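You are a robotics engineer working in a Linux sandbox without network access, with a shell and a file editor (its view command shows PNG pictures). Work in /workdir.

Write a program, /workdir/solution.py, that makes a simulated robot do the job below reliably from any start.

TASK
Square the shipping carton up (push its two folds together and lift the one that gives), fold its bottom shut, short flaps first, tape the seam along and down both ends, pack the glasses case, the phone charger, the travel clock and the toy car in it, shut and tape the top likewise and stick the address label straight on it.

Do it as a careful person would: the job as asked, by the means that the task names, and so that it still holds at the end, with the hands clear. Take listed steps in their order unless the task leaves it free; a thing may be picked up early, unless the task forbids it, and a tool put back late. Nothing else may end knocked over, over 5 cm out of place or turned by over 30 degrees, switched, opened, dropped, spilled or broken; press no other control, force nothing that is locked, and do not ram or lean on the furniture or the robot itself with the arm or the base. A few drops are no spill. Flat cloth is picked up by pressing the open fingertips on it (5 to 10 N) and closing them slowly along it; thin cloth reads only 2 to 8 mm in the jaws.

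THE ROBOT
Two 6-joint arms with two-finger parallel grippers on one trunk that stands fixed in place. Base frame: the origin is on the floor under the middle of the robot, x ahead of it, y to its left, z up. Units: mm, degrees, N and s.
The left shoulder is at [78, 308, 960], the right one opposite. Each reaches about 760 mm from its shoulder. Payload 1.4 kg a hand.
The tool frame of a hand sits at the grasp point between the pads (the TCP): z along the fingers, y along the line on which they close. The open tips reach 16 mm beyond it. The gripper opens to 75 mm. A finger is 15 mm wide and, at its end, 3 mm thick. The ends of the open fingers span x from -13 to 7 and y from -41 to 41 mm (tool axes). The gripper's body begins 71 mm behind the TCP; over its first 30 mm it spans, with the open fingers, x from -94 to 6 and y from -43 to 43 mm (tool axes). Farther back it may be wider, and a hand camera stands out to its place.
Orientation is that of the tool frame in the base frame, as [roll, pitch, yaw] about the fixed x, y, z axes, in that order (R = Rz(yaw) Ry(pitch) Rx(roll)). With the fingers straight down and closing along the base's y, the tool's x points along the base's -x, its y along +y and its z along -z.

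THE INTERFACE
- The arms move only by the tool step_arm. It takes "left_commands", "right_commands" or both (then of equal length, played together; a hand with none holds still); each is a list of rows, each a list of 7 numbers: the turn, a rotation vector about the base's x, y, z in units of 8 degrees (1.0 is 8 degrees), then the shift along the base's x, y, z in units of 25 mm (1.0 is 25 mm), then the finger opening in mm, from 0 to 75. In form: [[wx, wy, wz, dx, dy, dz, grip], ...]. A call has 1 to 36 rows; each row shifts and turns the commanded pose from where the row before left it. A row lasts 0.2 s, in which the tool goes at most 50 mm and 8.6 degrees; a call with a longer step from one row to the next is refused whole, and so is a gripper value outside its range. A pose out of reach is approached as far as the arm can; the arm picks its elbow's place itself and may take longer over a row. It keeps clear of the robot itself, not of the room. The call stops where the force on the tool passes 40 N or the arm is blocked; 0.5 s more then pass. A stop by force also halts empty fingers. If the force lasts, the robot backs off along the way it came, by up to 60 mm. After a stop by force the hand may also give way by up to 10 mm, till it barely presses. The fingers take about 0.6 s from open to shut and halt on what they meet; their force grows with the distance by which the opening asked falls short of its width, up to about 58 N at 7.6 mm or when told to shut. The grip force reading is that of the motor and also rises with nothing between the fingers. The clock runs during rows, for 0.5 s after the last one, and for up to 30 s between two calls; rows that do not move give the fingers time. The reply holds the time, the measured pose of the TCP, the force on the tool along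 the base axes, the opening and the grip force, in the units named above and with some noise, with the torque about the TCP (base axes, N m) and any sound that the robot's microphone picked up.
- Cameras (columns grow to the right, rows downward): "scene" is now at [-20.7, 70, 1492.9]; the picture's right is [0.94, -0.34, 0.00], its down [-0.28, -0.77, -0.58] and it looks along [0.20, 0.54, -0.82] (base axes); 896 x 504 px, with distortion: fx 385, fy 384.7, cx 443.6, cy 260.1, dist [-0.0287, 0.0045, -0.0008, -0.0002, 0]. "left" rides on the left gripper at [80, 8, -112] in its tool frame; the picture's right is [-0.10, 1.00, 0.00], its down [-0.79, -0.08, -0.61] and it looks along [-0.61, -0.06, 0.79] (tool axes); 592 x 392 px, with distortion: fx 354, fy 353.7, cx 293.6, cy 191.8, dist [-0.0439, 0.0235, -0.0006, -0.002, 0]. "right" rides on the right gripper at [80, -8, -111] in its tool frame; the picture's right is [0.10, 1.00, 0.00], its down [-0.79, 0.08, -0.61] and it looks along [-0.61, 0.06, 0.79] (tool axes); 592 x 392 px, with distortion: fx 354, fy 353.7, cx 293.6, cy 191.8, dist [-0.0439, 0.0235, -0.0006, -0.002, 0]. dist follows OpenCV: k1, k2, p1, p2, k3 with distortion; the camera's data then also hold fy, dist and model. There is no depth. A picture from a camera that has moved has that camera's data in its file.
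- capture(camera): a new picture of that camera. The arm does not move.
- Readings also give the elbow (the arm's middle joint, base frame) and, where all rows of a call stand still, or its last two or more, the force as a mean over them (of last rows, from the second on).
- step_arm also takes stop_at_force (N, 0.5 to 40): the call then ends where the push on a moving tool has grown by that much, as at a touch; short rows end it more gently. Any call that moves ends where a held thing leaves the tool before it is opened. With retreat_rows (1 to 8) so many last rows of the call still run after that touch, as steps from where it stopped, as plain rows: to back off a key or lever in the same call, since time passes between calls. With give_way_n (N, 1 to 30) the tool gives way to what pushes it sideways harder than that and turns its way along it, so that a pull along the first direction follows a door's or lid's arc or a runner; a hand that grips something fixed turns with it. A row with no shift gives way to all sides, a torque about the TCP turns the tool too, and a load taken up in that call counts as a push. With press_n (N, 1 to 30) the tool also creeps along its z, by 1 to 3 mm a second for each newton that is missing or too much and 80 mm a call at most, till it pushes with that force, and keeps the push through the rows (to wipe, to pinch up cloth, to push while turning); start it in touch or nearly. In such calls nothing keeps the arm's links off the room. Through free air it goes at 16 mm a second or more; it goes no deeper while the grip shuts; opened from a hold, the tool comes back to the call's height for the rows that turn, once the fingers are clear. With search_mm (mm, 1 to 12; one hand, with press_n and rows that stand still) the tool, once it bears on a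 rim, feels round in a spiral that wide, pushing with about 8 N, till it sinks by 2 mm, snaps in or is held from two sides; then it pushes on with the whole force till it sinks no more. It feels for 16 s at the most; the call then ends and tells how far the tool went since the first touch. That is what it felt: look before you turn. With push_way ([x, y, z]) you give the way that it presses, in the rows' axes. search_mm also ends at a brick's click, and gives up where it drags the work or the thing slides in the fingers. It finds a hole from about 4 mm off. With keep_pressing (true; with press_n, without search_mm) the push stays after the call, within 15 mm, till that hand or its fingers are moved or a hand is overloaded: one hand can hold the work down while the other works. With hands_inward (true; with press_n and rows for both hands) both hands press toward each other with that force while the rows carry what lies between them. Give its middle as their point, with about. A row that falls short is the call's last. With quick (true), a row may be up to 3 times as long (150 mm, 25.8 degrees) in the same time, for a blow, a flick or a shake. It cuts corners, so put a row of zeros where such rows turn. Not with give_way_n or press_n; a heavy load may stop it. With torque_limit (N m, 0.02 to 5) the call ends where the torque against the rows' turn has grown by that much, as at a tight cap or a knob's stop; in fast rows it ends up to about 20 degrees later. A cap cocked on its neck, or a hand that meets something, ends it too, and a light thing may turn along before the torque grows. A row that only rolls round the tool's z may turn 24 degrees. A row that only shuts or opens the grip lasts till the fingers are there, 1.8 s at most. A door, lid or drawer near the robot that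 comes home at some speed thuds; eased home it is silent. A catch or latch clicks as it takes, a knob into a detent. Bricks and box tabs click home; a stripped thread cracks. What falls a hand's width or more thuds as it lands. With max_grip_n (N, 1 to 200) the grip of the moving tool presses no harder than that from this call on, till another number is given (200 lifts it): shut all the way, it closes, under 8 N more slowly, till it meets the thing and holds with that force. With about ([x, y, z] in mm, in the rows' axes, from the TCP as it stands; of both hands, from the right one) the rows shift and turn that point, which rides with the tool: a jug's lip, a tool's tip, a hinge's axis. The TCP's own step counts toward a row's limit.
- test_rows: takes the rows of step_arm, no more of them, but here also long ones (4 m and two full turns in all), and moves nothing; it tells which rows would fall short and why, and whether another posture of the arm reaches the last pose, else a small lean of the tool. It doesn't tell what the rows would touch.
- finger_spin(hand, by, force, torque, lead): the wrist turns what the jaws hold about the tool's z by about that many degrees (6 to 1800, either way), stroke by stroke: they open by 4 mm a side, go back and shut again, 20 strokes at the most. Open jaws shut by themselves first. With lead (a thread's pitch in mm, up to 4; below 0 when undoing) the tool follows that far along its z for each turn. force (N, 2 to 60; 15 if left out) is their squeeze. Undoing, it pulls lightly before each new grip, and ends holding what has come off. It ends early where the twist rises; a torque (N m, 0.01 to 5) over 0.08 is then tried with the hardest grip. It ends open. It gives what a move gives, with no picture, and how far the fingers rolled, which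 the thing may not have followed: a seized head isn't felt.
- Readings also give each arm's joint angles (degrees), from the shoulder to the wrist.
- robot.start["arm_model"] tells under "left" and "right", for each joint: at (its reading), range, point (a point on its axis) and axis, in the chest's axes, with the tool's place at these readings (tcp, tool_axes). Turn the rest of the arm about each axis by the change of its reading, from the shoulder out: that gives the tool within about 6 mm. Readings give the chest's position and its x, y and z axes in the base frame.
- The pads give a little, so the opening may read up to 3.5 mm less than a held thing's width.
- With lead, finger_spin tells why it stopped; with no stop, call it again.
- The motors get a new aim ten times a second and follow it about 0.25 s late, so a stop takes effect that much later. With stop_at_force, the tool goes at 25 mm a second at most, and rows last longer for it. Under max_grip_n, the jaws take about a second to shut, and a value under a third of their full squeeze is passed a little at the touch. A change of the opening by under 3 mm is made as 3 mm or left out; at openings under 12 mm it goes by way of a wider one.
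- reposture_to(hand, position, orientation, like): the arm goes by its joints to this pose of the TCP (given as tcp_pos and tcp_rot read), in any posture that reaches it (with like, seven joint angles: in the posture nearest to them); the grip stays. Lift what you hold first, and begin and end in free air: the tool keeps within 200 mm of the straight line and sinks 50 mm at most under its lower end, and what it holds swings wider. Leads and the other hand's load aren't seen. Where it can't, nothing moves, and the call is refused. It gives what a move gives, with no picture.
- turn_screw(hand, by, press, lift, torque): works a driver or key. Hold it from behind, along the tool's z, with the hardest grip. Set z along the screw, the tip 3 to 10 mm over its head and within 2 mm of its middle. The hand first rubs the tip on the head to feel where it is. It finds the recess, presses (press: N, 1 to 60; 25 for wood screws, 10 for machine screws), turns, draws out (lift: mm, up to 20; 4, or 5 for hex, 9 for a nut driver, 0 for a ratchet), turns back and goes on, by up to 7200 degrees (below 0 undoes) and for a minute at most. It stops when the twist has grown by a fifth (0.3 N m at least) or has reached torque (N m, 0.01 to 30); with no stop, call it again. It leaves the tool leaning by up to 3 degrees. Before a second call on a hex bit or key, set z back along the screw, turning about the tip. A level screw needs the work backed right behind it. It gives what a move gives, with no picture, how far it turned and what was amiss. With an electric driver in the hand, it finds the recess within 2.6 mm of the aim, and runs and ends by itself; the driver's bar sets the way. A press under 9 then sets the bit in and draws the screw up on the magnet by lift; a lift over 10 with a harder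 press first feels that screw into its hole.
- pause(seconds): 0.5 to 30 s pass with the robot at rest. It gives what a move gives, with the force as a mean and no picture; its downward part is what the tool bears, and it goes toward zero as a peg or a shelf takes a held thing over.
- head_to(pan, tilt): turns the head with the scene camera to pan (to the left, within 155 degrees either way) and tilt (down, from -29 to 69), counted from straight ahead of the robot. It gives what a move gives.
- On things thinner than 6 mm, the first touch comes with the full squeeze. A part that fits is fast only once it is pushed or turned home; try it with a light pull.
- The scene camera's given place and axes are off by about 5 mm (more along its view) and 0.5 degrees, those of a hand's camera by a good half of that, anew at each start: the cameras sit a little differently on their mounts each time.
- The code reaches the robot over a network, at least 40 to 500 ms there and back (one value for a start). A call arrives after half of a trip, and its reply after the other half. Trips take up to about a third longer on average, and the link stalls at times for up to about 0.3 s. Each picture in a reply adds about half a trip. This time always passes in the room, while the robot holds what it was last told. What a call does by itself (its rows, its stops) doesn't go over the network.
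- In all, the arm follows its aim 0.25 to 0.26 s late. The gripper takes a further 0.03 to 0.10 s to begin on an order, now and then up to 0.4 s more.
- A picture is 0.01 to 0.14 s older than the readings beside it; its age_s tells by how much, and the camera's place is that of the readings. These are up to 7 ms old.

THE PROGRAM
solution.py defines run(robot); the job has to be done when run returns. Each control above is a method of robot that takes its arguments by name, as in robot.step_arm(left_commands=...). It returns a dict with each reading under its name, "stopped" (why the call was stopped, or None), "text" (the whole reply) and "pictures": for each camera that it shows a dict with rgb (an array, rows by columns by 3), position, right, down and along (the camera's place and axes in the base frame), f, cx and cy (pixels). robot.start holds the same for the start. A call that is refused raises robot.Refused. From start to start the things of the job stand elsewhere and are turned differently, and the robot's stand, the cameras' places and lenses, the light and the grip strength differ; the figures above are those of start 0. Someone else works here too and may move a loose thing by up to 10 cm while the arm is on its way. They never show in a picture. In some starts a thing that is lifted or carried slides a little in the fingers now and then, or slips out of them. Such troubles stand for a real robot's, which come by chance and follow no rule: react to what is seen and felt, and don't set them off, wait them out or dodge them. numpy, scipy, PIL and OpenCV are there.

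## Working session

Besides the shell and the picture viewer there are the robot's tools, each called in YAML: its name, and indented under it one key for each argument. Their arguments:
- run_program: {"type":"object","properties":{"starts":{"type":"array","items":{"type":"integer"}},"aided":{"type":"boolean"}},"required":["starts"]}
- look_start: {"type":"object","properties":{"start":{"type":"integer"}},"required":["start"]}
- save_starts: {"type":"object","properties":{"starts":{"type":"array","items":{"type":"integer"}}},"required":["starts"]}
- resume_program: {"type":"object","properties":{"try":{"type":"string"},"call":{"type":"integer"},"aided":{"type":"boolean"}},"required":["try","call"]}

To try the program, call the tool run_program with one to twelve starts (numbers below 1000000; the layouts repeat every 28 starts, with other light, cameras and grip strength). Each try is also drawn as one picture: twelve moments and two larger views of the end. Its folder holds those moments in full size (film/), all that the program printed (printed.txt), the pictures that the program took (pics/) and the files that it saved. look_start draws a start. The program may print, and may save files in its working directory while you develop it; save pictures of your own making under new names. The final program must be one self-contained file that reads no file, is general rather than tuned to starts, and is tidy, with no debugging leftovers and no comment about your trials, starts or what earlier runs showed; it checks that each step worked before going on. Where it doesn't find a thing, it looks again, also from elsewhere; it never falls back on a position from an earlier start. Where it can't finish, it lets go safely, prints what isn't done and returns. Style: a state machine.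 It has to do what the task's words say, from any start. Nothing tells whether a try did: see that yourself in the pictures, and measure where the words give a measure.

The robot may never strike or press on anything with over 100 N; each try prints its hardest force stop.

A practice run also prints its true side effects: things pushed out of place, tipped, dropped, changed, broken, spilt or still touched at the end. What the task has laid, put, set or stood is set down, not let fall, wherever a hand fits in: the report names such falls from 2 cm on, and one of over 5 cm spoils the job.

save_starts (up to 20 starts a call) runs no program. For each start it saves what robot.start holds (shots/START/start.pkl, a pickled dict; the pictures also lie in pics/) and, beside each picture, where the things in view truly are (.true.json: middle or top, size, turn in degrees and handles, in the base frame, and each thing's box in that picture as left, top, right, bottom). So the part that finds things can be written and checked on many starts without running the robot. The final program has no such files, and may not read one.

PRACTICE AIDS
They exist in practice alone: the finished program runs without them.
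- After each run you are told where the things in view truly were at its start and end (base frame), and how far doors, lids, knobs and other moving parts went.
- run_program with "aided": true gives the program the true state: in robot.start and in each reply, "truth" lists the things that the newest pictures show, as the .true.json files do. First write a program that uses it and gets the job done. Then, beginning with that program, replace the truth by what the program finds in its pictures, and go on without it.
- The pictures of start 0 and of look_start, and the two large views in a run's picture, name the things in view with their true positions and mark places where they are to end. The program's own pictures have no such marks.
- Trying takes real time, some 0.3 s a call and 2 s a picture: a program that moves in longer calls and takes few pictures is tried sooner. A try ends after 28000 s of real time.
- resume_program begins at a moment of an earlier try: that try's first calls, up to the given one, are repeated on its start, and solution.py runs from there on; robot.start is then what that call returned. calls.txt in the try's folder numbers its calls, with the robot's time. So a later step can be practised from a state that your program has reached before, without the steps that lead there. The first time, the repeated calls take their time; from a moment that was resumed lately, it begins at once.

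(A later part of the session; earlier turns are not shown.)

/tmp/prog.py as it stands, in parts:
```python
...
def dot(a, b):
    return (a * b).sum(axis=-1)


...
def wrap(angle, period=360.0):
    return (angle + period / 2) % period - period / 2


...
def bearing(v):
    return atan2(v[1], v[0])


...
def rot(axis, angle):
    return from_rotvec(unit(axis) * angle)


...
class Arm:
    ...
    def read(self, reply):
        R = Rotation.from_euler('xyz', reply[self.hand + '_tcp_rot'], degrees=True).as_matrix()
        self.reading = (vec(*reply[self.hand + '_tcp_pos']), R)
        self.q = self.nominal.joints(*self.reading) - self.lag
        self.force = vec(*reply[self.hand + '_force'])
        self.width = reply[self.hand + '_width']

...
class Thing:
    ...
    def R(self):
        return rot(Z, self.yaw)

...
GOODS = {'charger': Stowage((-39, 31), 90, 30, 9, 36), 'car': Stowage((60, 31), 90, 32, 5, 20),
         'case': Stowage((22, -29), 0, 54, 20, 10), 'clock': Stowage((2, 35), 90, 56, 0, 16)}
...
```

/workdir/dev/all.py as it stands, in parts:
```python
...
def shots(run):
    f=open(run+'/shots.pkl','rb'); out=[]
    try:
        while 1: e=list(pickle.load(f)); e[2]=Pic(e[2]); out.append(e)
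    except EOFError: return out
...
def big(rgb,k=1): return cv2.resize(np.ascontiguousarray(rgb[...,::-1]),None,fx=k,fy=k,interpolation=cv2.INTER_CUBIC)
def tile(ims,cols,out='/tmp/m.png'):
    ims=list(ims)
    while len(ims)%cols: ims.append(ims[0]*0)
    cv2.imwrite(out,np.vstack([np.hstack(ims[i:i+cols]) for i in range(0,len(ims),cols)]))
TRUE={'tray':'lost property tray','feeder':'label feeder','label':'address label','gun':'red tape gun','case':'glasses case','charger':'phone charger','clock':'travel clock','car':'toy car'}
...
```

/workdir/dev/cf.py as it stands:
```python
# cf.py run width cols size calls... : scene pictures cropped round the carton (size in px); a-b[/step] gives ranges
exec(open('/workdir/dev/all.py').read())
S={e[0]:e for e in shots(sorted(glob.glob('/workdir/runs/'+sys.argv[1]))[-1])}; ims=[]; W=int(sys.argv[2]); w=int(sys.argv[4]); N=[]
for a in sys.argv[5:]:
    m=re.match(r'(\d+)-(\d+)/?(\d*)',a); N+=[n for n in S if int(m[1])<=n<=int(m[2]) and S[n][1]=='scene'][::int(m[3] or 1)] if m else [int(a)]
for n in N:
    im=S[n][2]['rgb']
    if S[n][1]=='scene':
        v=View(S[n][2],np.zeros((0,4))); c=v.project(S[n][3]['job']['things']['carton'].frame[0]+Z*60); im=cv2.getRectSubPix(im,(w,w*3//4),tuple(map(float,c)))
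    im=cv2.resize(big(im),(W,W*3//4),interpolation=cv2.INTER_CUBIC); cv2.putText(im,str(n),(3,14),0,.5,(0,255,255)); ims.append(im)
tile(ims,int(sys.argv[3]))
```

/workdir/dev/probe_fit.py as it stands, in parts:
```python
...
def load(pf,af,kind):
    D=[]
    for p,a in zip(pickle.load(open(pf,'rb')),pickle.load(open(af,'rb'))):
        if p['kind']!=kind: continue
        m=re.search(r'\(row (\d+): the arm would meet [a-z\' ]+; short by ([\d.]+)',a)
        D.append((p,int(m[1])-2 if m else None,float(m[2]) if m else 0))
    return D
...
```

```bash
cd /workdir
for s in 29 32 35 36 37 39; do echo "-- $s"; grep -E "^==|SETBACK|>>" runs/079_start$s/log.txt | grep -v heard | cut -c1-150 | sed 's/ t [0-9.]* cpu.*//' | tr '\n' ' ' | sed 's/SETBACK/\n  SETBACK/g' | cut -c1-420; echo; done; dev/L 32 150 | grep -E "seen|plan|SETB" | head -20
```

```text
-- 29
== look_round 0 == calibrate 3 == square_up 47 == tip_over 82 == fold_short_flaps 89 
  SETBACK the carton is out of square ['fold_short_flaps'] == recover 99 == fold_short_flaps 103 == fold_long_flaps 126 == tape 159 == tape 207   >> 209 left hand out of reach, approached as far as the arm can: row 17 (row 17: the arm would meet the robot's body; short by 6.0 mm and 1.0 degree 
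  SETBACK the arm was stopped (out of reach) ['tape', 'make_room', 'shift_carton', 'perform', 'begin', 'approach', 'travel', 'travel', 'follow', 'go'] == recover 209 == tape 213 == tip_over 275 == tip_over 294 == pack 301 == pack 327 
  SETBACK the car is not to be seen ['pack', 'look_closely'] == recover 347 == pack 351   >> 374 stopped in row 3 (right hand): the held thing left the tool; the commanded pose is now the measured one 
  SETBACK the arm was stopped (stopped in row 3 (right hand): the held thing left the tool; the commanded pose is now the measured one) ['pack', 'go'] == recover 374 == pack 384 == pack 410 == pack 440 == fold_short_flaps 464 == fold_long_flaps 484 == tape 516   >> 550 left hand out of reach, approached as far as the arm can: row 2 (row 2: the arm would meet the other arm; short by 12.0 mm and 2.0 degrees) 
  SETBACK the arm was stopped (out of reach) ['tape', 'go'] == recover 550   >> 551 left hand out of reach, approached as far as the arm can: row 2 (row 2: the arm would meet the other arm; short by 6.0 mm and 1.0 degrees)   >> 552 right hand out of reach, approached as far as the arm can: row 1 (row 1: the arm would meet the other arm; short by 50.0 mm and 8.0 degrees) 
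  SETBACK the arm has no free way ['recover', 'park', 'travel'] == recover 552   >> 553 the left forearm leant on something, up to 7 N == tape 565   >> 611 left hand out of reach, approached as far as the arm can: row 2 (row 2: the arm would meet the other arm; short by 6.0 mm and 1.0 degrees) 
  SETBACK the arm was stopped (out of reach) ['tape', 'go'] 

-- 32
== look_round 0 == calibrate 3 == square_up 47 == tip_over 98 == fold_short_flaps 106 
  SETBACK the hands cannot shift the carton ['fold_short_flaps', 'shift_carton'] == recover 106 == fold_short_flaps 110 
  SETBACK the hands cannot shift the carton ['fold_short_flaps', 'shift_carton'] == recover 110 == fold_short_flaps 114 
  SETBACK the hands cannot shift the carton ['fold_short_flaps', 'shift_carton'] 

-- 35
== look_round 0 == calibrate 3 == square_up 47 
  SETBACK the carton has fallen flat again ['square_up'] == recover 104 == square_up 108 == tip_over 165 == fold_short_flaps 183 == fold_long_flaps 211 == tape 243 == tape 295 == tip_over 351 == tip_over 370 == pack 378 == pack 419 == pack 463 == pack 500 
  SETBACK the hands have no room ['pack', 'g', 'plan'] == recover 503 == pack 507 
  SETBACK the hands have no room ['pack', 'g', 'plan'] == recover 514 == pack 518 
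  SETBACK the hands have no room ['pack', 'g', 'plan'] 

-- 36
== look_round 0 == calibrate 3 == square_up 47 == tip_over 90 == fold_short_flaps 97 == fold_long_flaps 123 == tape 161 
  SETBACK the tape has not stuck all the way ['tape'] == recover 201 == tape 205   >> 218 stopped in row 6 (left hand): the held thing left the tool; the commanded pose is now the measured one 
  SETBACK the arm was stopped (stopped in row 6 (left hand): the held thing left the tool; the commanded pose is now the measured one) ['tape', 'take_gu == recover 218 == tape 222 == tape 282   >> 352 stopped in row 7 (left hand): the held thing left the tool; the commanded pose is now the measured one 
  SETBACK the arm was stopped (stopped in row 7 (left hand): the held thing left the tool; the commanded pose is now the measured one) ['tape', 'put_bac == recover 352 == tape 356 
  SETBACK the tape gun has slid in the fingers ['tape'] == recover 395   >> 406 stopped in row 8 (left hand): the force on the tool passed its limit at 54 N (the readings are from after the stop); the commanded pose is no 
  SETBACK the arm was stopped (stopped in row 8 (left hand): the force on the tool passed its limit at 54 N (the readings are from after the stop); the  

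-- 37
== look_round 0 == calibrate 3 == square_up 47 == tip_over 104 == fold_short_flaps 113 
  SETBACK the carton is out of square ['fold_short_flaps'] == recover 124 == fold_short_flaps 128 == fold_long_flaps 158 
  SETBACK a long flap still stands up ['fold_long_flaps'] == recover 210 == fold_long_flaps 214 
  SETBACK a long flap still stands up ['fold_long_flaps'] == recover 248 == fold_long_flaps 252 == tape 284 
  SETBACK the hands have no room ['tape', 'begin', 'g', 'plan'] == recover 358 == fold_short_flaps 368   >> 370 right hand out of reach, approached as far as the arm can: row 20 (row 20: the arm would meet the robot's body; short by 4.0 mm and 0.0 degre 
  SETBACK the arm was stopped (out of reach) ['fold_short_flaps', 'make_room', 'shift_carton', 'perform', 'begin', 'approach', 'travel', 'travel', 'foll == recover 370 
  SETBACK the carton is not to be seen ['recover', 'find_carton'] 

-- 39
== look_round 0 == calibrate 3 == square_up 47 == tip_over 94 == fold_short_flaps 116 == fold_long_flaps 141 
  SETBACK a long flap still stands up ['fold_long_flaps'] == recover 191 == fold_long_flaps 195 
  SETBACK a long flap still stands up ['fold_long_flaps'] == recover 231 == fold_long_flaps 235 == tape 264 == tape 316 == tip_over 375 == tip_over 384 == pack 392 == pack 425 == pack 452 == pack 478 
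  SETBACK the hand does not get down into the carton ['pack'] == recover 499 == pack 510 
  SETBACK the hand does not get down into the carton ['pack'] == recover 533 == pack 545 
  SETBACK the hand does not get down into the carton ['pack'] 

  plan l 25/25 [120   0   0   0 180] r 25/18 [125 -20  18  24 116]
  seen 54 (468 215 -69.4) L c2 [0 0 0 0] -> (479 220 -69.2) L c2 [0 0 0 0] 0.98  
  seen 54 (417 195 -48.6) L c2 [0 0 0 0] -> (383 175 -60.9) L c2 [0 0 0 0] 0.37  
  plan l 17/17 [ 7 46 -2] r 20/13 [18 30 48 34 17]
  seen 98 (458 275 -69.2) L c78 [0 0 0 0] -> (449 336 -68.4) L c96 [0 0 0 0] 0.56 err [ 17. -36.  -0.] -0.4 
  seen 98 (479 220 -69.2) L c2 [0 0 0 0] -> (505 192 -68.6) L c2 [0 0 0 0] 0.30 err [  43. -103.   -0.] -0.6 
  seen 98 (458 275 -69.2) L c78 [0 0 0 0] -> (443 352 -68.2) L c83 [0 0 0 0] 0.91 err [ 5. -4. -0.] -0.2 
  seen 98 (479 220 -69.2) L c2 [0 0 0 0] -> (465 293 -69.0) L c2 [0 0 0 0] 0.34 err [ 3. -2. -0.] -1.0 
  plan l 18/9 [-29  -1   0 -12  14]
  seen 106 (443 352 -68.2) S c90 [0 0 0 0] -> (439 356 -72.4) S c84 [0 0 0 0] 0.90 err [ 2. -5.  1.] -0.4 
  seen 106 (443 352 -68.2) L c83 [0 0 0 0] -> (487 382 -71.8) L c91 [0 0 0 0] 0.45 err [ 126.   35. -124.] 0.2 
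SETBACK the hands cannot shift the carton ['fold_short_flaps', 'shift_carton']
  seen 110 (439 356 -72.4) S c84 [0 0 0 0] -> (438 356 -72.5) S c84 [0 0 0 0] 0.91 err [ 2. -5.  1.] -0.5 
SETBACK the hands cannot shift the carton ['fold_short_flaps', 'shift_carton']
  seen 114 (438 356 -72.5) S c84 [0 0 0 0] -> (438 356 -72.5) S c84 [0 0 0 0] 0.91 err [ 2. -6.  1.] -0.5 
SETBACK the hands cannot shift the carton ['fold_short_flaps', 'shift_carton']
```

```bash
cd /workdir && grep -H "L c78 \[0 0 0 0\] ->" runs/079*/log.txt | cut -c15-16,25-130 | sed 's/\[0 0 0 0\]//g'; for s in 32 35; do awk '/feel \[/{f++} f==1' runs/079_start$s/log.txt | head -17 | cut -c1-120; done
```

```text
29:  seen 82 (524 -99 -124.4) L c78  -> (549 -84 -122.3) L c85  0.80 err [-7. -5. -0.] 0.7
30:  seen 90 (494 182 -58.1) L c78  -> (491 209 -54.9) L c86  0.86 err [ 3. -2. -0.] -0.9 
31:  seen 82 (459 117 -111.3) L c78  -> (470 108 -109.6) L c64  0.89 err [-5.  4. -0.] 0.4
32:  seen 98 (458 275 -69.2) L c78  -> (449 336 -68.4) L c96  0.56 err [ 17. -36.  -0.] -0
32:  seen 98 (458 275 -69.2) L c78  -> (443 352 -68.2) L c83  0.91 err [ 5. -4. -0.] -0.2 
33:  seen 87 (450 63 -104.5) L c78  -> (464 79 -103.1) L c87  0.88 err [13. -8. -0.] -1.1 
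34:  seen 102 (540 18 -114.6) L c78  -> (548 3 -114.6) L c61  0.85 err [-8. -2. -0.] 0.4 
35:  seen 104 (552 224 -110.1) L c78  -> (566 218 -112.9) L c53  0.44 err [16. -5. -0.] -0
35:  seen 165 (593 230 -113.4) L c78  -> (617 252 -107.7) L c84  0.84 err [16. -2. -0.] 0.
36:  seen 90 (467 187 -75.6) L c78  -> (478 188 -75.4) L c70  0.91 err [-1.  1. -0.] -0.4 
37:  seen 104 (455 200 -105.4) L c78  -> (475 219 -103.1) L c85  0.85 err [ 6. -5. -0.] -0
38:  seen 129 (405 71 -61.5) L c78  -> (409 87 -60.5) L c88  0.84 err [-4. -3. -0.] -0.5 
39:  seen 94 (531 151 -95.0) L c78  -> (542 163 -95.3) L c84  0.87 err [ 5. -7. -0.] -0.3 
40:  seen 88 (454 45 -117.1) L c78  -> (465 38 -115.7) L c64  0.75 err [-7.  5. -0.] 1.3 
40:  seen 88 (454 45 -117.1) L c78  -> (465 38 -115.7) L c64  0.75 err [-7.  5. -0.] 1.3 
  feel [-0.9, 3.2]
62 squa r -6,-3,1 p0 w75 
66 hold l 2,2,1 p0 w0 
69 hold l -2,1,-2 p0 w0 
72 hold l -5,2,-2 p13 w0 
73 swin r 5,-1,-4 p4 w75 
74 swin r 0,1,1 p1 w75 
75 squa r -2,6,-1 p0 w75 
76 squa l -3,2,0 p0 w0 
77 hold l -1,1,0 p0 w0 
82 hold l -2,1,-1 p0 w0 
86 hold l -2,1,-1 p13 w0 
87 swin r 3,-1,-3 p4 w75 
92 swin r -3,6,7 p3 w75 rw=134 C=441,348,742/-67/0
94 squa r 0,-2,-8 p0 w75 rw=83 C=435,365,742/-68/0
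95 squa l 1,0,3 p0 w0 rw=83 C=435,365,742/-68/0
  seen 98 (458 275 -69.2) L c78 [0 0 0 0] -> (449 336 -68.4) L c96 [0 0 0 0] 0.56 err [ 17. -36.  -0.] -0.4 
  feel [2.1, 0.6]
64 squa r -6,-4,-2 p0 w74  C=542,242,742/-110/0
68 hold l -13,1,-6 p0 w0  C=542,242,742/-110/0
73 hold l -2,2,-1 p0 w0  C=543,242,742/-110/0
78 hold l -9,0,-4 p13 w0  C=544,241,742/-110/0
79 swin r 11,24,12 p4 w74  C=557,276,759/-110/9
80 swin r 2,9,5 p1 w74  C=555,272,742/-110/0
81 squa r -3,2,-2 p0 w74  C=555,272,742/-110/0
82 squa l 0,-2,1 p0 w0  C=558,272,742/-111/0
83 hold l 5,-2,5 p0 w0  C=562,269,742/-112/0
88 hold l 0,1,-2 p0 w0  C=568,265,742/-113/0
92 hold l -7,0,-5 p13 w0  C=568,264,742/-112/0
93 swin r 13,25,18 p4 w74  C=568,264,742/-112/0
98 swin r -3,7,7 p3 w74  C=568,264,742/-112/0
100 squa r -3,2,-3 p0 w74  C=568,264,742/-112/0
101 squa l 3,0,3 p0 w0  C=568,264,742/-112/0
  seen 104 (552 224 -110.1) L c78 [0 0 0 0] -> (566 218 -112.9) L c53 [0 0 0 0] 0.44 err [16. -5. -0.] -0.9 
```

```bash
cd /workdir && for s in 29 30 31 33 34 35 36 37 38 39 40; do awk '/== tip_over/{f=1} /== fold_long/{exit} f' runs/079_start$s/log.txt | grep -E "seen.* S c90 \[0 0 0 0\] ->|perf" | sed -E 's/.*-> \([^)]*\) S (c[0-9]+).*/\1/; s/.*perf.* (rw=[0-9]*).*/\1/; s/.*perf.*/./' | tr '\n' ' '; echo; done; for s in 29 35 39; do echo -- $s; awk '/== pack/{f=1} /== fold_short/{f=0} f' runs/079_start$s/log.txt | grep -E "==|found|plan r [-0-9/]* \[( *-?[0-9]+){6}|charger=|case=|car=|clock=|SETB" | sed -E 's/ C=[^ ]*//; s/ t [0-9.]* cpu.*//' | cut -c1-150 | uniq | head -48; done
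```

```text
rw=87 c88 rw=86 . c88 
rw=82 c81 . c92 
rw=72 c73 rw=88 c89 
rw=85 c86 . c91 
rw=72 c73 . c90 c89 
rw=81 rw=78 c76 . c92 
rw=75 c76 rw=89 c89 
rw=83 c84 rw=84 c84 rw=88 c89 
rw=84 c83 . c89 
rw=83 rw=82 c81 . c90 c90 c89 c89 
rw=74 c75 rw=87 c88 
-- 29
== pack 301
  plan r 25/25 [  0   0 180 230]
  found 306 charger 0.86 [-7.  -0.7] 1
  plan r 20/18 [-22  11 -20   4  -5   0]
311 pack r -3,0,-1 p0 w48 rw=89 case=306,-437,762/-122/0 charger=274,-322,758/-128/0 clock=229,-383,772/-119/0 car=185,-448,763/-121/0 label=446,-502,
315 set_ r -1,1,0 p0 w30 rw=89 charger=273,-324,758/-128/0
316 pack r 1,1,0 p0 w30 rw=89 charger=275,-324,783/-128/0
323 pack r 2,2,6 p0 w30 rw=89 charger=499,-2,774/29/21
324 set_ r 1,1,2 p0 w41 rw=89 charger=498,4,761/30/0
== pack 327
  plan r 25/25 [  0   0 180 230]
  found 332 car 0.23 [ 5.5 -0.4] -28
  found 334 car 0.40 [-6.1 -0. ] 209
  plan r 25/25 [  0   0 180 230]
  found 338 car 0.23 [ 5.4 -0.2] -30
  found 340 car 0.40 [-5.6  0.2] 30
  plan r 25/25 [  0   0 180 230]
  found 345 car 0.23 [6.8 0.8] -30
  found 347 car 0.40 [-24.6  -7.7] -98
SETBACK the car is not to be seen ['pack', 'look_closely']
== recover 347
== pack 351
  plan r 25/25 [  0   0 180 230]
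  found 356 car 0.64 [-8.6 -1.4] 7
364 perf l 2,0,7 p0 w40 r -1,1,7 p0 w40 rw=89 charger=493,-47,761/50/0
  plan r 14/7 [23 15 12 -6  4  0]
373 set_ r -2,1,-1 p0 w35  car=186,-445,763/-123/1
374 pack r 0,0,0 p0 w26  car=186,-447,768/-122/2
SETBACK the arm was stopped (stopped in row 3 (right hand): the held thing left the tool; the commanded pose is now the measured one) ['pack', 'go']
== recover 374
== pack 384
  plan r 25/25 [  0   0 180 230]
  found 389 car 0.65 [1.6 6.3] -1
  plan r 14/7 [23 15 12 -6  4  0]
395 pack r 0,-1,1 p0 w50  case=299,-443,762/-121/0 clock=221,-390,772/-118/0 car=186,-443,763/-123/0
400 set_ r -1,1,1 p0 w30  clock=222,-389,772/-119/0 car=186,-440,764/-126/2
401 pack r 1,0,1 p0 w30  car=188,-441,789/-125/3
406 pack r 2,2,2 p0 w30 rw=89 car=569,-115,775/48/22
407 set_ r 1,2,2 p0 w41 rw=89 car=572,-111,764/50/5
408 pack r -1,0,-1 p0 w41 rw=89 car=571,-112,764/49/5
== pack 410
  plan r 25/25 [  0   0 180 230]
  found 417 case 0.52 [-16.9  -8. ] -2
  plan r 15/13 [14 -8  5  1  8  0]
427 set_ r 0,0,0 p0 w54 rw=89 case=296,-442,762/-120/0
428 pack r 0,1,0 p0 w54 rw=89 case=295,-442,787/-120/0
436 pack r 3,0,5 p0 w54 rw=89 case=510,-135,776/139/10
437 set_ r 2,-1,3 p0 w65 rw=89 case=510,-136,765/140/0
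-- 35
== pack 378
  plan r 25/23 [  7  -1  76 231]
  found 385 charger 0.86 [-0.2 -5.7] -1
394 perf l -4,-1,-3 p0 w40 r -1,-2,-4 p0 w40  case=507,-178,762/102/0 charger=610,-239,758/96/0 clock=600,-164,772/105/0 car=587,-87,763/103/0 label=7
  plan r 22/13 [-14  15 -36   8  -8   0]
406 set_ r -1,0,1 p0 w30  charger=608,-236,760/96/7
407 pack r 2,-1,0 p0 w30  charger=610,-235,784/96/7
415 pack r 2,1,4 p0 w30  charger=432,94,782/22/37
416 set_ r 1,0,0 p0 w41  charger=431,112,761/28/0
== pack 419
  plan r 25/24 [  5   0  84 227]
  found 426 car 0.83 [ 0.3 -6.2] 0
434 perf l 3,0,2 p0 w40 r 2,0,-4 p0 w40  charger=412,165,761/57/0
441 perf l 2,-2,0 p0 w40 r 0,0,-2 p0 w40  charger=373,86,761/119/0
  plan r 25/19 [ 41  11   9 -10   4   0]
453 set_ r 0,1,2 p0 w30  car=589,-88,766/103/8
454 pack r -1,1,-3 p0 w30  car=588,-88,786/103/8
459 pack r 0,-2,1 p0 w30  car=475,122,774/113/15
460 set_ r -1,-3,-1 p0 w40  car=476,125,766/111/0
== pack 463
  plan r 25/24 [  3   1 111 230]
  found 467 case 0.69 [ 2.3 -7.6] -1
476 perf l 0,-1,3 p0 w40 r 0,-2,0 p0 w40  charger=373,40,761/115/0 car=478,71,766/107/0
  plan r 18/15 [ 22 -10   0   6  10  -1]
491 pack r 1,-1,0 p0 w56  case=506,-179,787/102/1
496 pack r -1,1,2 p0 w55  case=456,11,771/18/14
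497 set_ r 0,1,1 p0 w66  case=456,10,765/18/0 car=479,76,766/99/0
== pack 500
  plan r 25/24 [  6  -3  83 233]
  found 503 clock 0.78 [-1.5 -3.8] -10
SETBACK the hands have no room ['pack', 'g', 'plan']
== recover 503
== pack 507
  plan r 25/23 [  3   5 306 219]
  found 514 clock 0.82 [-0.5  0. ] -0
SETBACK the hands have no room ['pack', 'g', 'plan']
== recover 514
== pack 518
  plan r 25/23 [  3   7 304 227]
  found 524 clock 0.85 [ 0.5 -2.3] 0
SETBACK the hands have no room ['pack', 'g', 'plan']
-- 39
== pack 392
  plan r 25/25 [  5  -1 129 225]
  found 396 charger 0.86 [-1.8 -2.9] -2
405 perf l 1,-1,0 p0 w40 r -1,-2,-6 p0 w40 ftf=5 case=596,-256,762/-63/0 charger=482,-224,758/-69/0 clock=510,-294,772/-60/0 car=543,-365,763/-62/0 la
  plan r 20/18 [-22  12 -19   1  -5   0]
415 set_ r 0,-1,0 p0 w30 ftf=5 charger=481,-222,758/-70/0
416 pack r 1,-1,2 p0 w30 ftf=5 charger=482,-222,785/-70/0
421 pack r 2,-3,-3 p0 w30 ftf=5 charger=436,60,769/53/21
422 set_ r 2,-3,-3 p0 w41 ftf=5 charger=434,63,761/55/0
== pack 425
  plan r 25/24 [  3  -2 261 231]
  found 432 car 0.75 [-4.4 -5. ] 5
  plan r 25/19 [39 13 13  2  4  0]
441 pack r 0,-1,-1 p0 w30 ftf=5 car=543,-365,788/-62/0
448 pack r 1,3,8 p0 w30 ftf=5 car=513,3,786/-128/18
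449 set_ r 0,2,6 p0 w41 ftf=5 car=519,0,766/-142/0
== pack 452
  plan r 25/24 [  4  -1  83 227]
  found 456 case 0.63 [ 4.1 -4.2] -4
  plan r 11/8 [17 -5 -1  2  3  0]
468 pack r 0,-1,-1 p0 w54 ftf=5 case=596,-257,788/-63/0
474 pack r 1,2,2 p0 w54 ftf=4 case=456,-19,770/-37/6
475 set_ r 3,3,1 p0 w65 ftf=4 case=454,-21,765/-37/0 charger=433,62,761/56/0 car=518,-1,766/-141/0
476 pack r 2,2,2 p0 w65 ftf=3 case=453,-22,765/-37/0 charger=432,61,761/55/0 car=517,-3,766/-141/0
== pack 478
  plan r 25/24 [  2   1 257 225]
  found 484 clock 0.81 [-0.3 -2.3] 0
  plan r 24/21 [ 1 16  4  3  0  0]
492 pack r 0,-1,-5 p0 w56 ftf=3 clock=511,-295,795/-60/0
499 pack r 8,7,22 p0 w56 ftf=3 charger=439,63,763/59/10 clock=469,40,806/52/17
SETBACK the hand does not get down into the carton ['pack']
== recover 499
== pack 510
  plan r 25/24 [  6   1 249 228]
  found 517 clock 0.80 [ 3.4 -1.8] -1
  plan r 24/20 [ 1 16  3 -3  0  0]
522 pack r 0,-1,3 p0 w74 ftf=3 charger=439,64,762/59/9 clock=514,-295,772/-60/0
527 pack r 2,0,4 p0 w56 ftf=3 clock=516,-295,802/-60/1
533 pack r 6,7,20 p0 w56 ftf=3 charger=448,71,762/52/8 clock=469,41,805/52/22
SETBACK the hand does not get down into the carton ['pack']
== recover 533
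== pack 545
  plan r 25/24 [  2   1 257 225]
  found 549 clock 0.80 [2.5 0.7] 1
  plan r 24/20 [ 1 16  3 -3  0  0]
554 pack r 2,-1,6 p0 w74 ftf=3 clock=517,-294,772/-59/0
560 pack r 1,0,2 p0 w56 ftf=3 clock=517,-294,800/-59/0
565 pack r 7,8,19 p0 w56 ftf=3 charger=455,77,761/52/8 clock=471,42,802/52/22
```

```bash
cd /workdir && cat > /tmp/t.py <<'E'
exec(open('/workdir/dev/all.py').read())
ims=[]
for s in (29,30,35,38,39):
    S=[e for e in shots('runs/079_start%d'%s) if e[6]=='pack']; done=0
    for e in S:
        J=e[3]['job']; T={t['name']:t for t in e[4]}
        if e[1]=='right' and len(J['packed'])==3 and 'clock' not in J['things'] and not done: ims.append(big(e[2]['rgb'])); done=1; print('pic',s,e[0])
        if 'find_carton' in e[5] and 'shipping carton' in T or e[1]=='right' and 'shipping carton' in T:
            C=T['shipping carton']; R=rot(Z,C['yaw']); c=C['centre']+R[:,1]*76.85*np.sign(dot(R[:,1],J['things']['carton'].centre-C['centre'])); R=R if dot(R[:,0],J['things']['carton'].R[:,0])>0 else R@rot(Z,180)
            o=[(n,((T[TRUE[n]]['centre']-c)@R)[:2].round().tolist(),round(wrap(T[TRUE[n]]['yaw']-bearing(R[:,0])-GOODS[n].turn,180))) for n in J['packed'] if TRUE[n] in T]
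            if o: print(s,e[0],o)
print({n:T[TRUE[n]].get('size') for n in GOODS if TRUE[n] in T})
tile(ims,2)
E
python3 /tmp/t.py; python3 -c "
import json
for t in json.load(open(sorted(__import__('glob').glob('/workdir/shots/27/pics/*scene.true.json'))[0])): print(t['name'],t.get('size'))" | head -20
```

```text
29 327 [('charger', [-53.0, 30.0], 1)]
29 332 [('charger', [-53.0, 30.0], 1)]
29 338 [('charger', [-53.0, 30.0], 1)]
29 345 [('charger', [-53.0, 30.0], 1)]
29 356 [('charger', [-53.0, 30.0], 1)]
29 366 [('charger', [-53.0, 31.0], 1)]
29 371 [('charger', [-53.0, 31.0], 1)]
29 389 [('charger', [-53.0, 31.0], 1)]
29 394 [('charger', [-53.0, 31.0], 1)]
29 405 [('charger', [-53.0, 31.0], 1)]
29 410 [('charger', [-53.0, 31.0], 1), ('car', [49.0, 33.0], 0)]
29 417 [('charger', [-53.0, 31.0], 1), ('car', [49.0, 33.0], 0)]
29 421 [('charger', [-53.0, 31.0], 1), ('car', [49.0, 33.0], 0)]
29 435 [('charger', [-53.0, 31.0], 1), ('car', [49.0, 33.0], 0)]
29 440 [('charger', [-53.0, 31.0], 1), ('car', [49.0, 33.0], 0), ('case', [19.0, -25.0], 1)]
29 444 [('charger', [-53.0, 31.0], 1), ('car', [49.0, 33.0], 0), ('case', [19.0, -25.0], 1)]
29 447 [('charger', [-53.0, 31.0], 1), ('car', [49.0, 33.0], 0), ('case', [19.0, -25.0], 1)]
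pic 29 459
29 459 [('charger', [-53.0, 31.0], 1), ('car', [49.0, 33.0], 0), ('case', [19.0, -25.0], 1)]
29 464 [('charger', [-54.0, 29.0], 1), ('car', [48.0, 32.0], 0), ('case', [18.0, -27.0], 3), ('clock', [-4.0, 40.0], 1)]
30 388 [('charger', [-53.0, 30.0], -1)]
30 395 [('charger', [-53.0, 30.0], -1)]
30 402 [('charger', [-53.0, 30.0], -1)]
30 411 [('charger', [-53.0, 30.0], -1)]
30 416 [('charger', [-53.0, 30.0], -1), ('car', [57.0, 27.0], -3)]
30 419 [('charger', [-53.0, 30.0], -1), ('car', [57.0, 27.0], -3)]
30 430 [('charger', [-53.0, 31.0], -2), ('car', [57.0, 29.0], -3)]
30 433 [('charger', [-53.0, 31.0], -2), ('car', [57.0, 29.0], -3)]
30 445 [('charger', [-53.0, 31.0], -2), ('car', [57.0, 29.0], -3)]
30 450 [('charger', [-53.0, 31.0], -2), ('car', [57.0, 29.0], -3), ('case', [20.0, -24.0], -1)]
30 457 [('charger', [-53.0, 31.0], -2), ('car', [57.0, 29.0], -3), ('case', [20.0, -24.0], -1)]
30 460 [('charger', [-53.0, 31.0], -2), ('car', [57.0, 29.0], -3), ('case', [20.0, -24.0], -1)]
pic 30 474
30 474 [('charger', [-53.0, 31.0], -2), ('car', [57.0, 29.0], -3), ('case', [20.0, -24.0], -1)]
30 479 [('charger', [-53.0, 31.0], -2), ('car', [57.0, 29.0], -3), ('case', [19.0, -26.0], -1), ('clock', [-2.0, 39.0], -3)]
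35 419 [('charger', [-52.0, 34.0], 7)]
35 426 [('charger', [-52.0, 34.0], 7)]
35 436 [('charger', [-51.0, 35.0], 6)]
35 443 [('charger', [-51.0, 34.0], 6)]
35 447 [('charger', [-51.0, 34.0], 6)]
35 458 [('charger', [-51.0, 34.0], 6)]
35 463 [('charger', [-51.0, 34.0], 6), ('car', [59.0, 29.0], -2)]
35 467 [('charger', [-51.0, 34.0], 6), ('car', [59.0, 29.0], -2)]
35 478 [('charger', [-50.0, 35.0], 6), ('car', [59.0, 30.0], -2)]
35 485 [('charger', [-50.0, 35.0], 6), ('car', [59.0, 30.0], -2)]
35 495 [('charger', [-50.0, 35.0], 6), ('car', [59.0, 30.0], -2)]
35 500 [('charger', [-50.0, 35.0], 6), ('car', [61.0, 34.0], -10), ('case', [19.0, -21.0], -1)]
35 503 [('charger', [-50.0, 35.0], 6), ('car', [61.0, 34.0], -10), ('case', [19.0, -21.0], -1)]
35 514 [('charger', [-50.0, 35.0], 6), ('car', [61.0, 34.0], -10), ('case', [19.0, -21.0], -1)]
35 524 [('charger', [-50.0, 35.0], 6), ('car', [61.0, 34.0], -10), ('case', [19.0, -21.0], -1)]
38 395 [('charger', [-54.0, 45.0], -8)]
38 399 [('charger', [-54.0, 45.0], -8)]
38 408 [('charger', [-56.0, 45.0], -8)]
38 414 [('charger', [-56.0, 45.0], -8)]
38 426 [('charger', [-56.0, 45.0], -8)]
38 431 [('charger', [-56.0, 45.0], -8), ('car', [66.0, 31.0], -15)]
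38 435 [('charger', [-56.0, 45.0], -8), ('car', [66.0, 31.0], -15)]
38 441 [('charger', [-56.0, 45.0], -8), ('car', [66.0, 31.0], -15)]
38 444 [('charger', [-56.0, 45.0], -8), ('car', [66.0, 31.0], -15)]
38 453 [('charger', [-56.0, 45.0], -8), ('car', [66.0, 31.0], -15)]
38 458 [('charger', [-56.0, 45.0], -8), ('car', [66.0, 32.0], -13), ('case', [22.0, -24.0], 2)]
38 462 [('charger', [-56.0, 45.0], -8), ('car', [66.0, 32.0], -13), ('case', [22.0, -24.0], 2)]
38 465 [('charger', [-56.0, 45.0], -8), ('car', [66.0, 32.0], -13), ('case', [22.0, -24.0], 2)]
pic 38 476
38 476 [('charger', [-56.0, 45.0], -8), ('car', [66.0, 32.0], -13), ('case', [22.0, -24.0], 2)]
38 481 [('charger', [-56.0, 45.0], -8), ('car', [66.0, 32.0], -13), ('case', [22.0, -25.0], 2), ('clock', [5.0, 44.0], -2)]
39 425 [('charger', [-44.0, 28.0], 2)]
39 432 [('charger', [-44.0, 28.0], 2)]
39 436 [('charger', [-44.0, 28.0], 2)]
39 447 [('charger', [-44.0, 28.0], 2)]
39 452 [('charger', [-44.0, 28.0], 2), ('car', [63.0, 28.0], -15)]
39 456 [('charger', [-44.0, 28.0], 2), ('car', [63.0, 28.0], -15)]
39 463 [('charger', [-44.0, 28.0], 2), ('car', [63.0, 28.0], -15)]
39 473 [('charger', [-44.0, 28.0], 2), ('car', [63.0, 28.0], -15)]
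39 478 [('charger', [-44.0, 29.0], 2), ('car', [62.0, 29.0], -14), ('case', [22.0, -25.0], 0)]
39 484 [('charger', [-44.0, 29.0], 2), ('car', [62.0, 29.0], -14), ('case', [22.0, -25.0], 0)]
39 488 [('charger', [-44.0, 29.0], 2), ('car', [62.0, 29.0], -14), ('case', [22.0, -25.0], 0)]
pic 39 498
39 498 [('charger', [-44.0, 29.0], 2), ('car', [62.0, 29.0], -14), ('case', [22.0, -25.0], 0)]
39 517 [('charger', [-41.0, 35.0], 6), ('car', [62.0, 29.0], -14), ('case', [22.0, -25.0], 0)]
39 521 [('charger', [-41.0, 35.0], 6), ('car', [62.0, 29.0], -14), ('case', [22.0, -25.0], 0)]
39 532 [('charger', [-41.0, 35.0], 6), ('car', [62.0, 29.0], -14), ('case', [22.0, -25.0], 0)]
39 549 [('charger', [-38.0, 46.0], -1), ('car', [62.0, 29.0], -14), ('case', [22.0, -25.0], 0)]
39 553 [('charger', [-38.0, 46.0], -1), ('car', [62.0, 29.0], -14), ('case', [22.0, -25.0], 0)]
39 564 [('charger', [-38.0, 46.0], -1), ('car', [62.0, 29.0], -14), ('case', [22.0, -25.0], 0)]
{'charger': [30.0, 59.0, 28.0], 'car': [40.0, 76.0, 38.0], 'case': [145.0, 54.0, 36.0], 'clock': [56.0, 28.0, 56.0]}Traceback (most recent call last):
  File "<string>", line 3, in <module>
    for t in json.load(open(sorted(__import__('glob').glob('/workdir/shots/27/pics/*scene.true.json'))[0])): print(t['name'],t.get('size'))
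                                                                                                                   ~^^^^^^^^
TypeError: string indices must be integers, not 'str'
```

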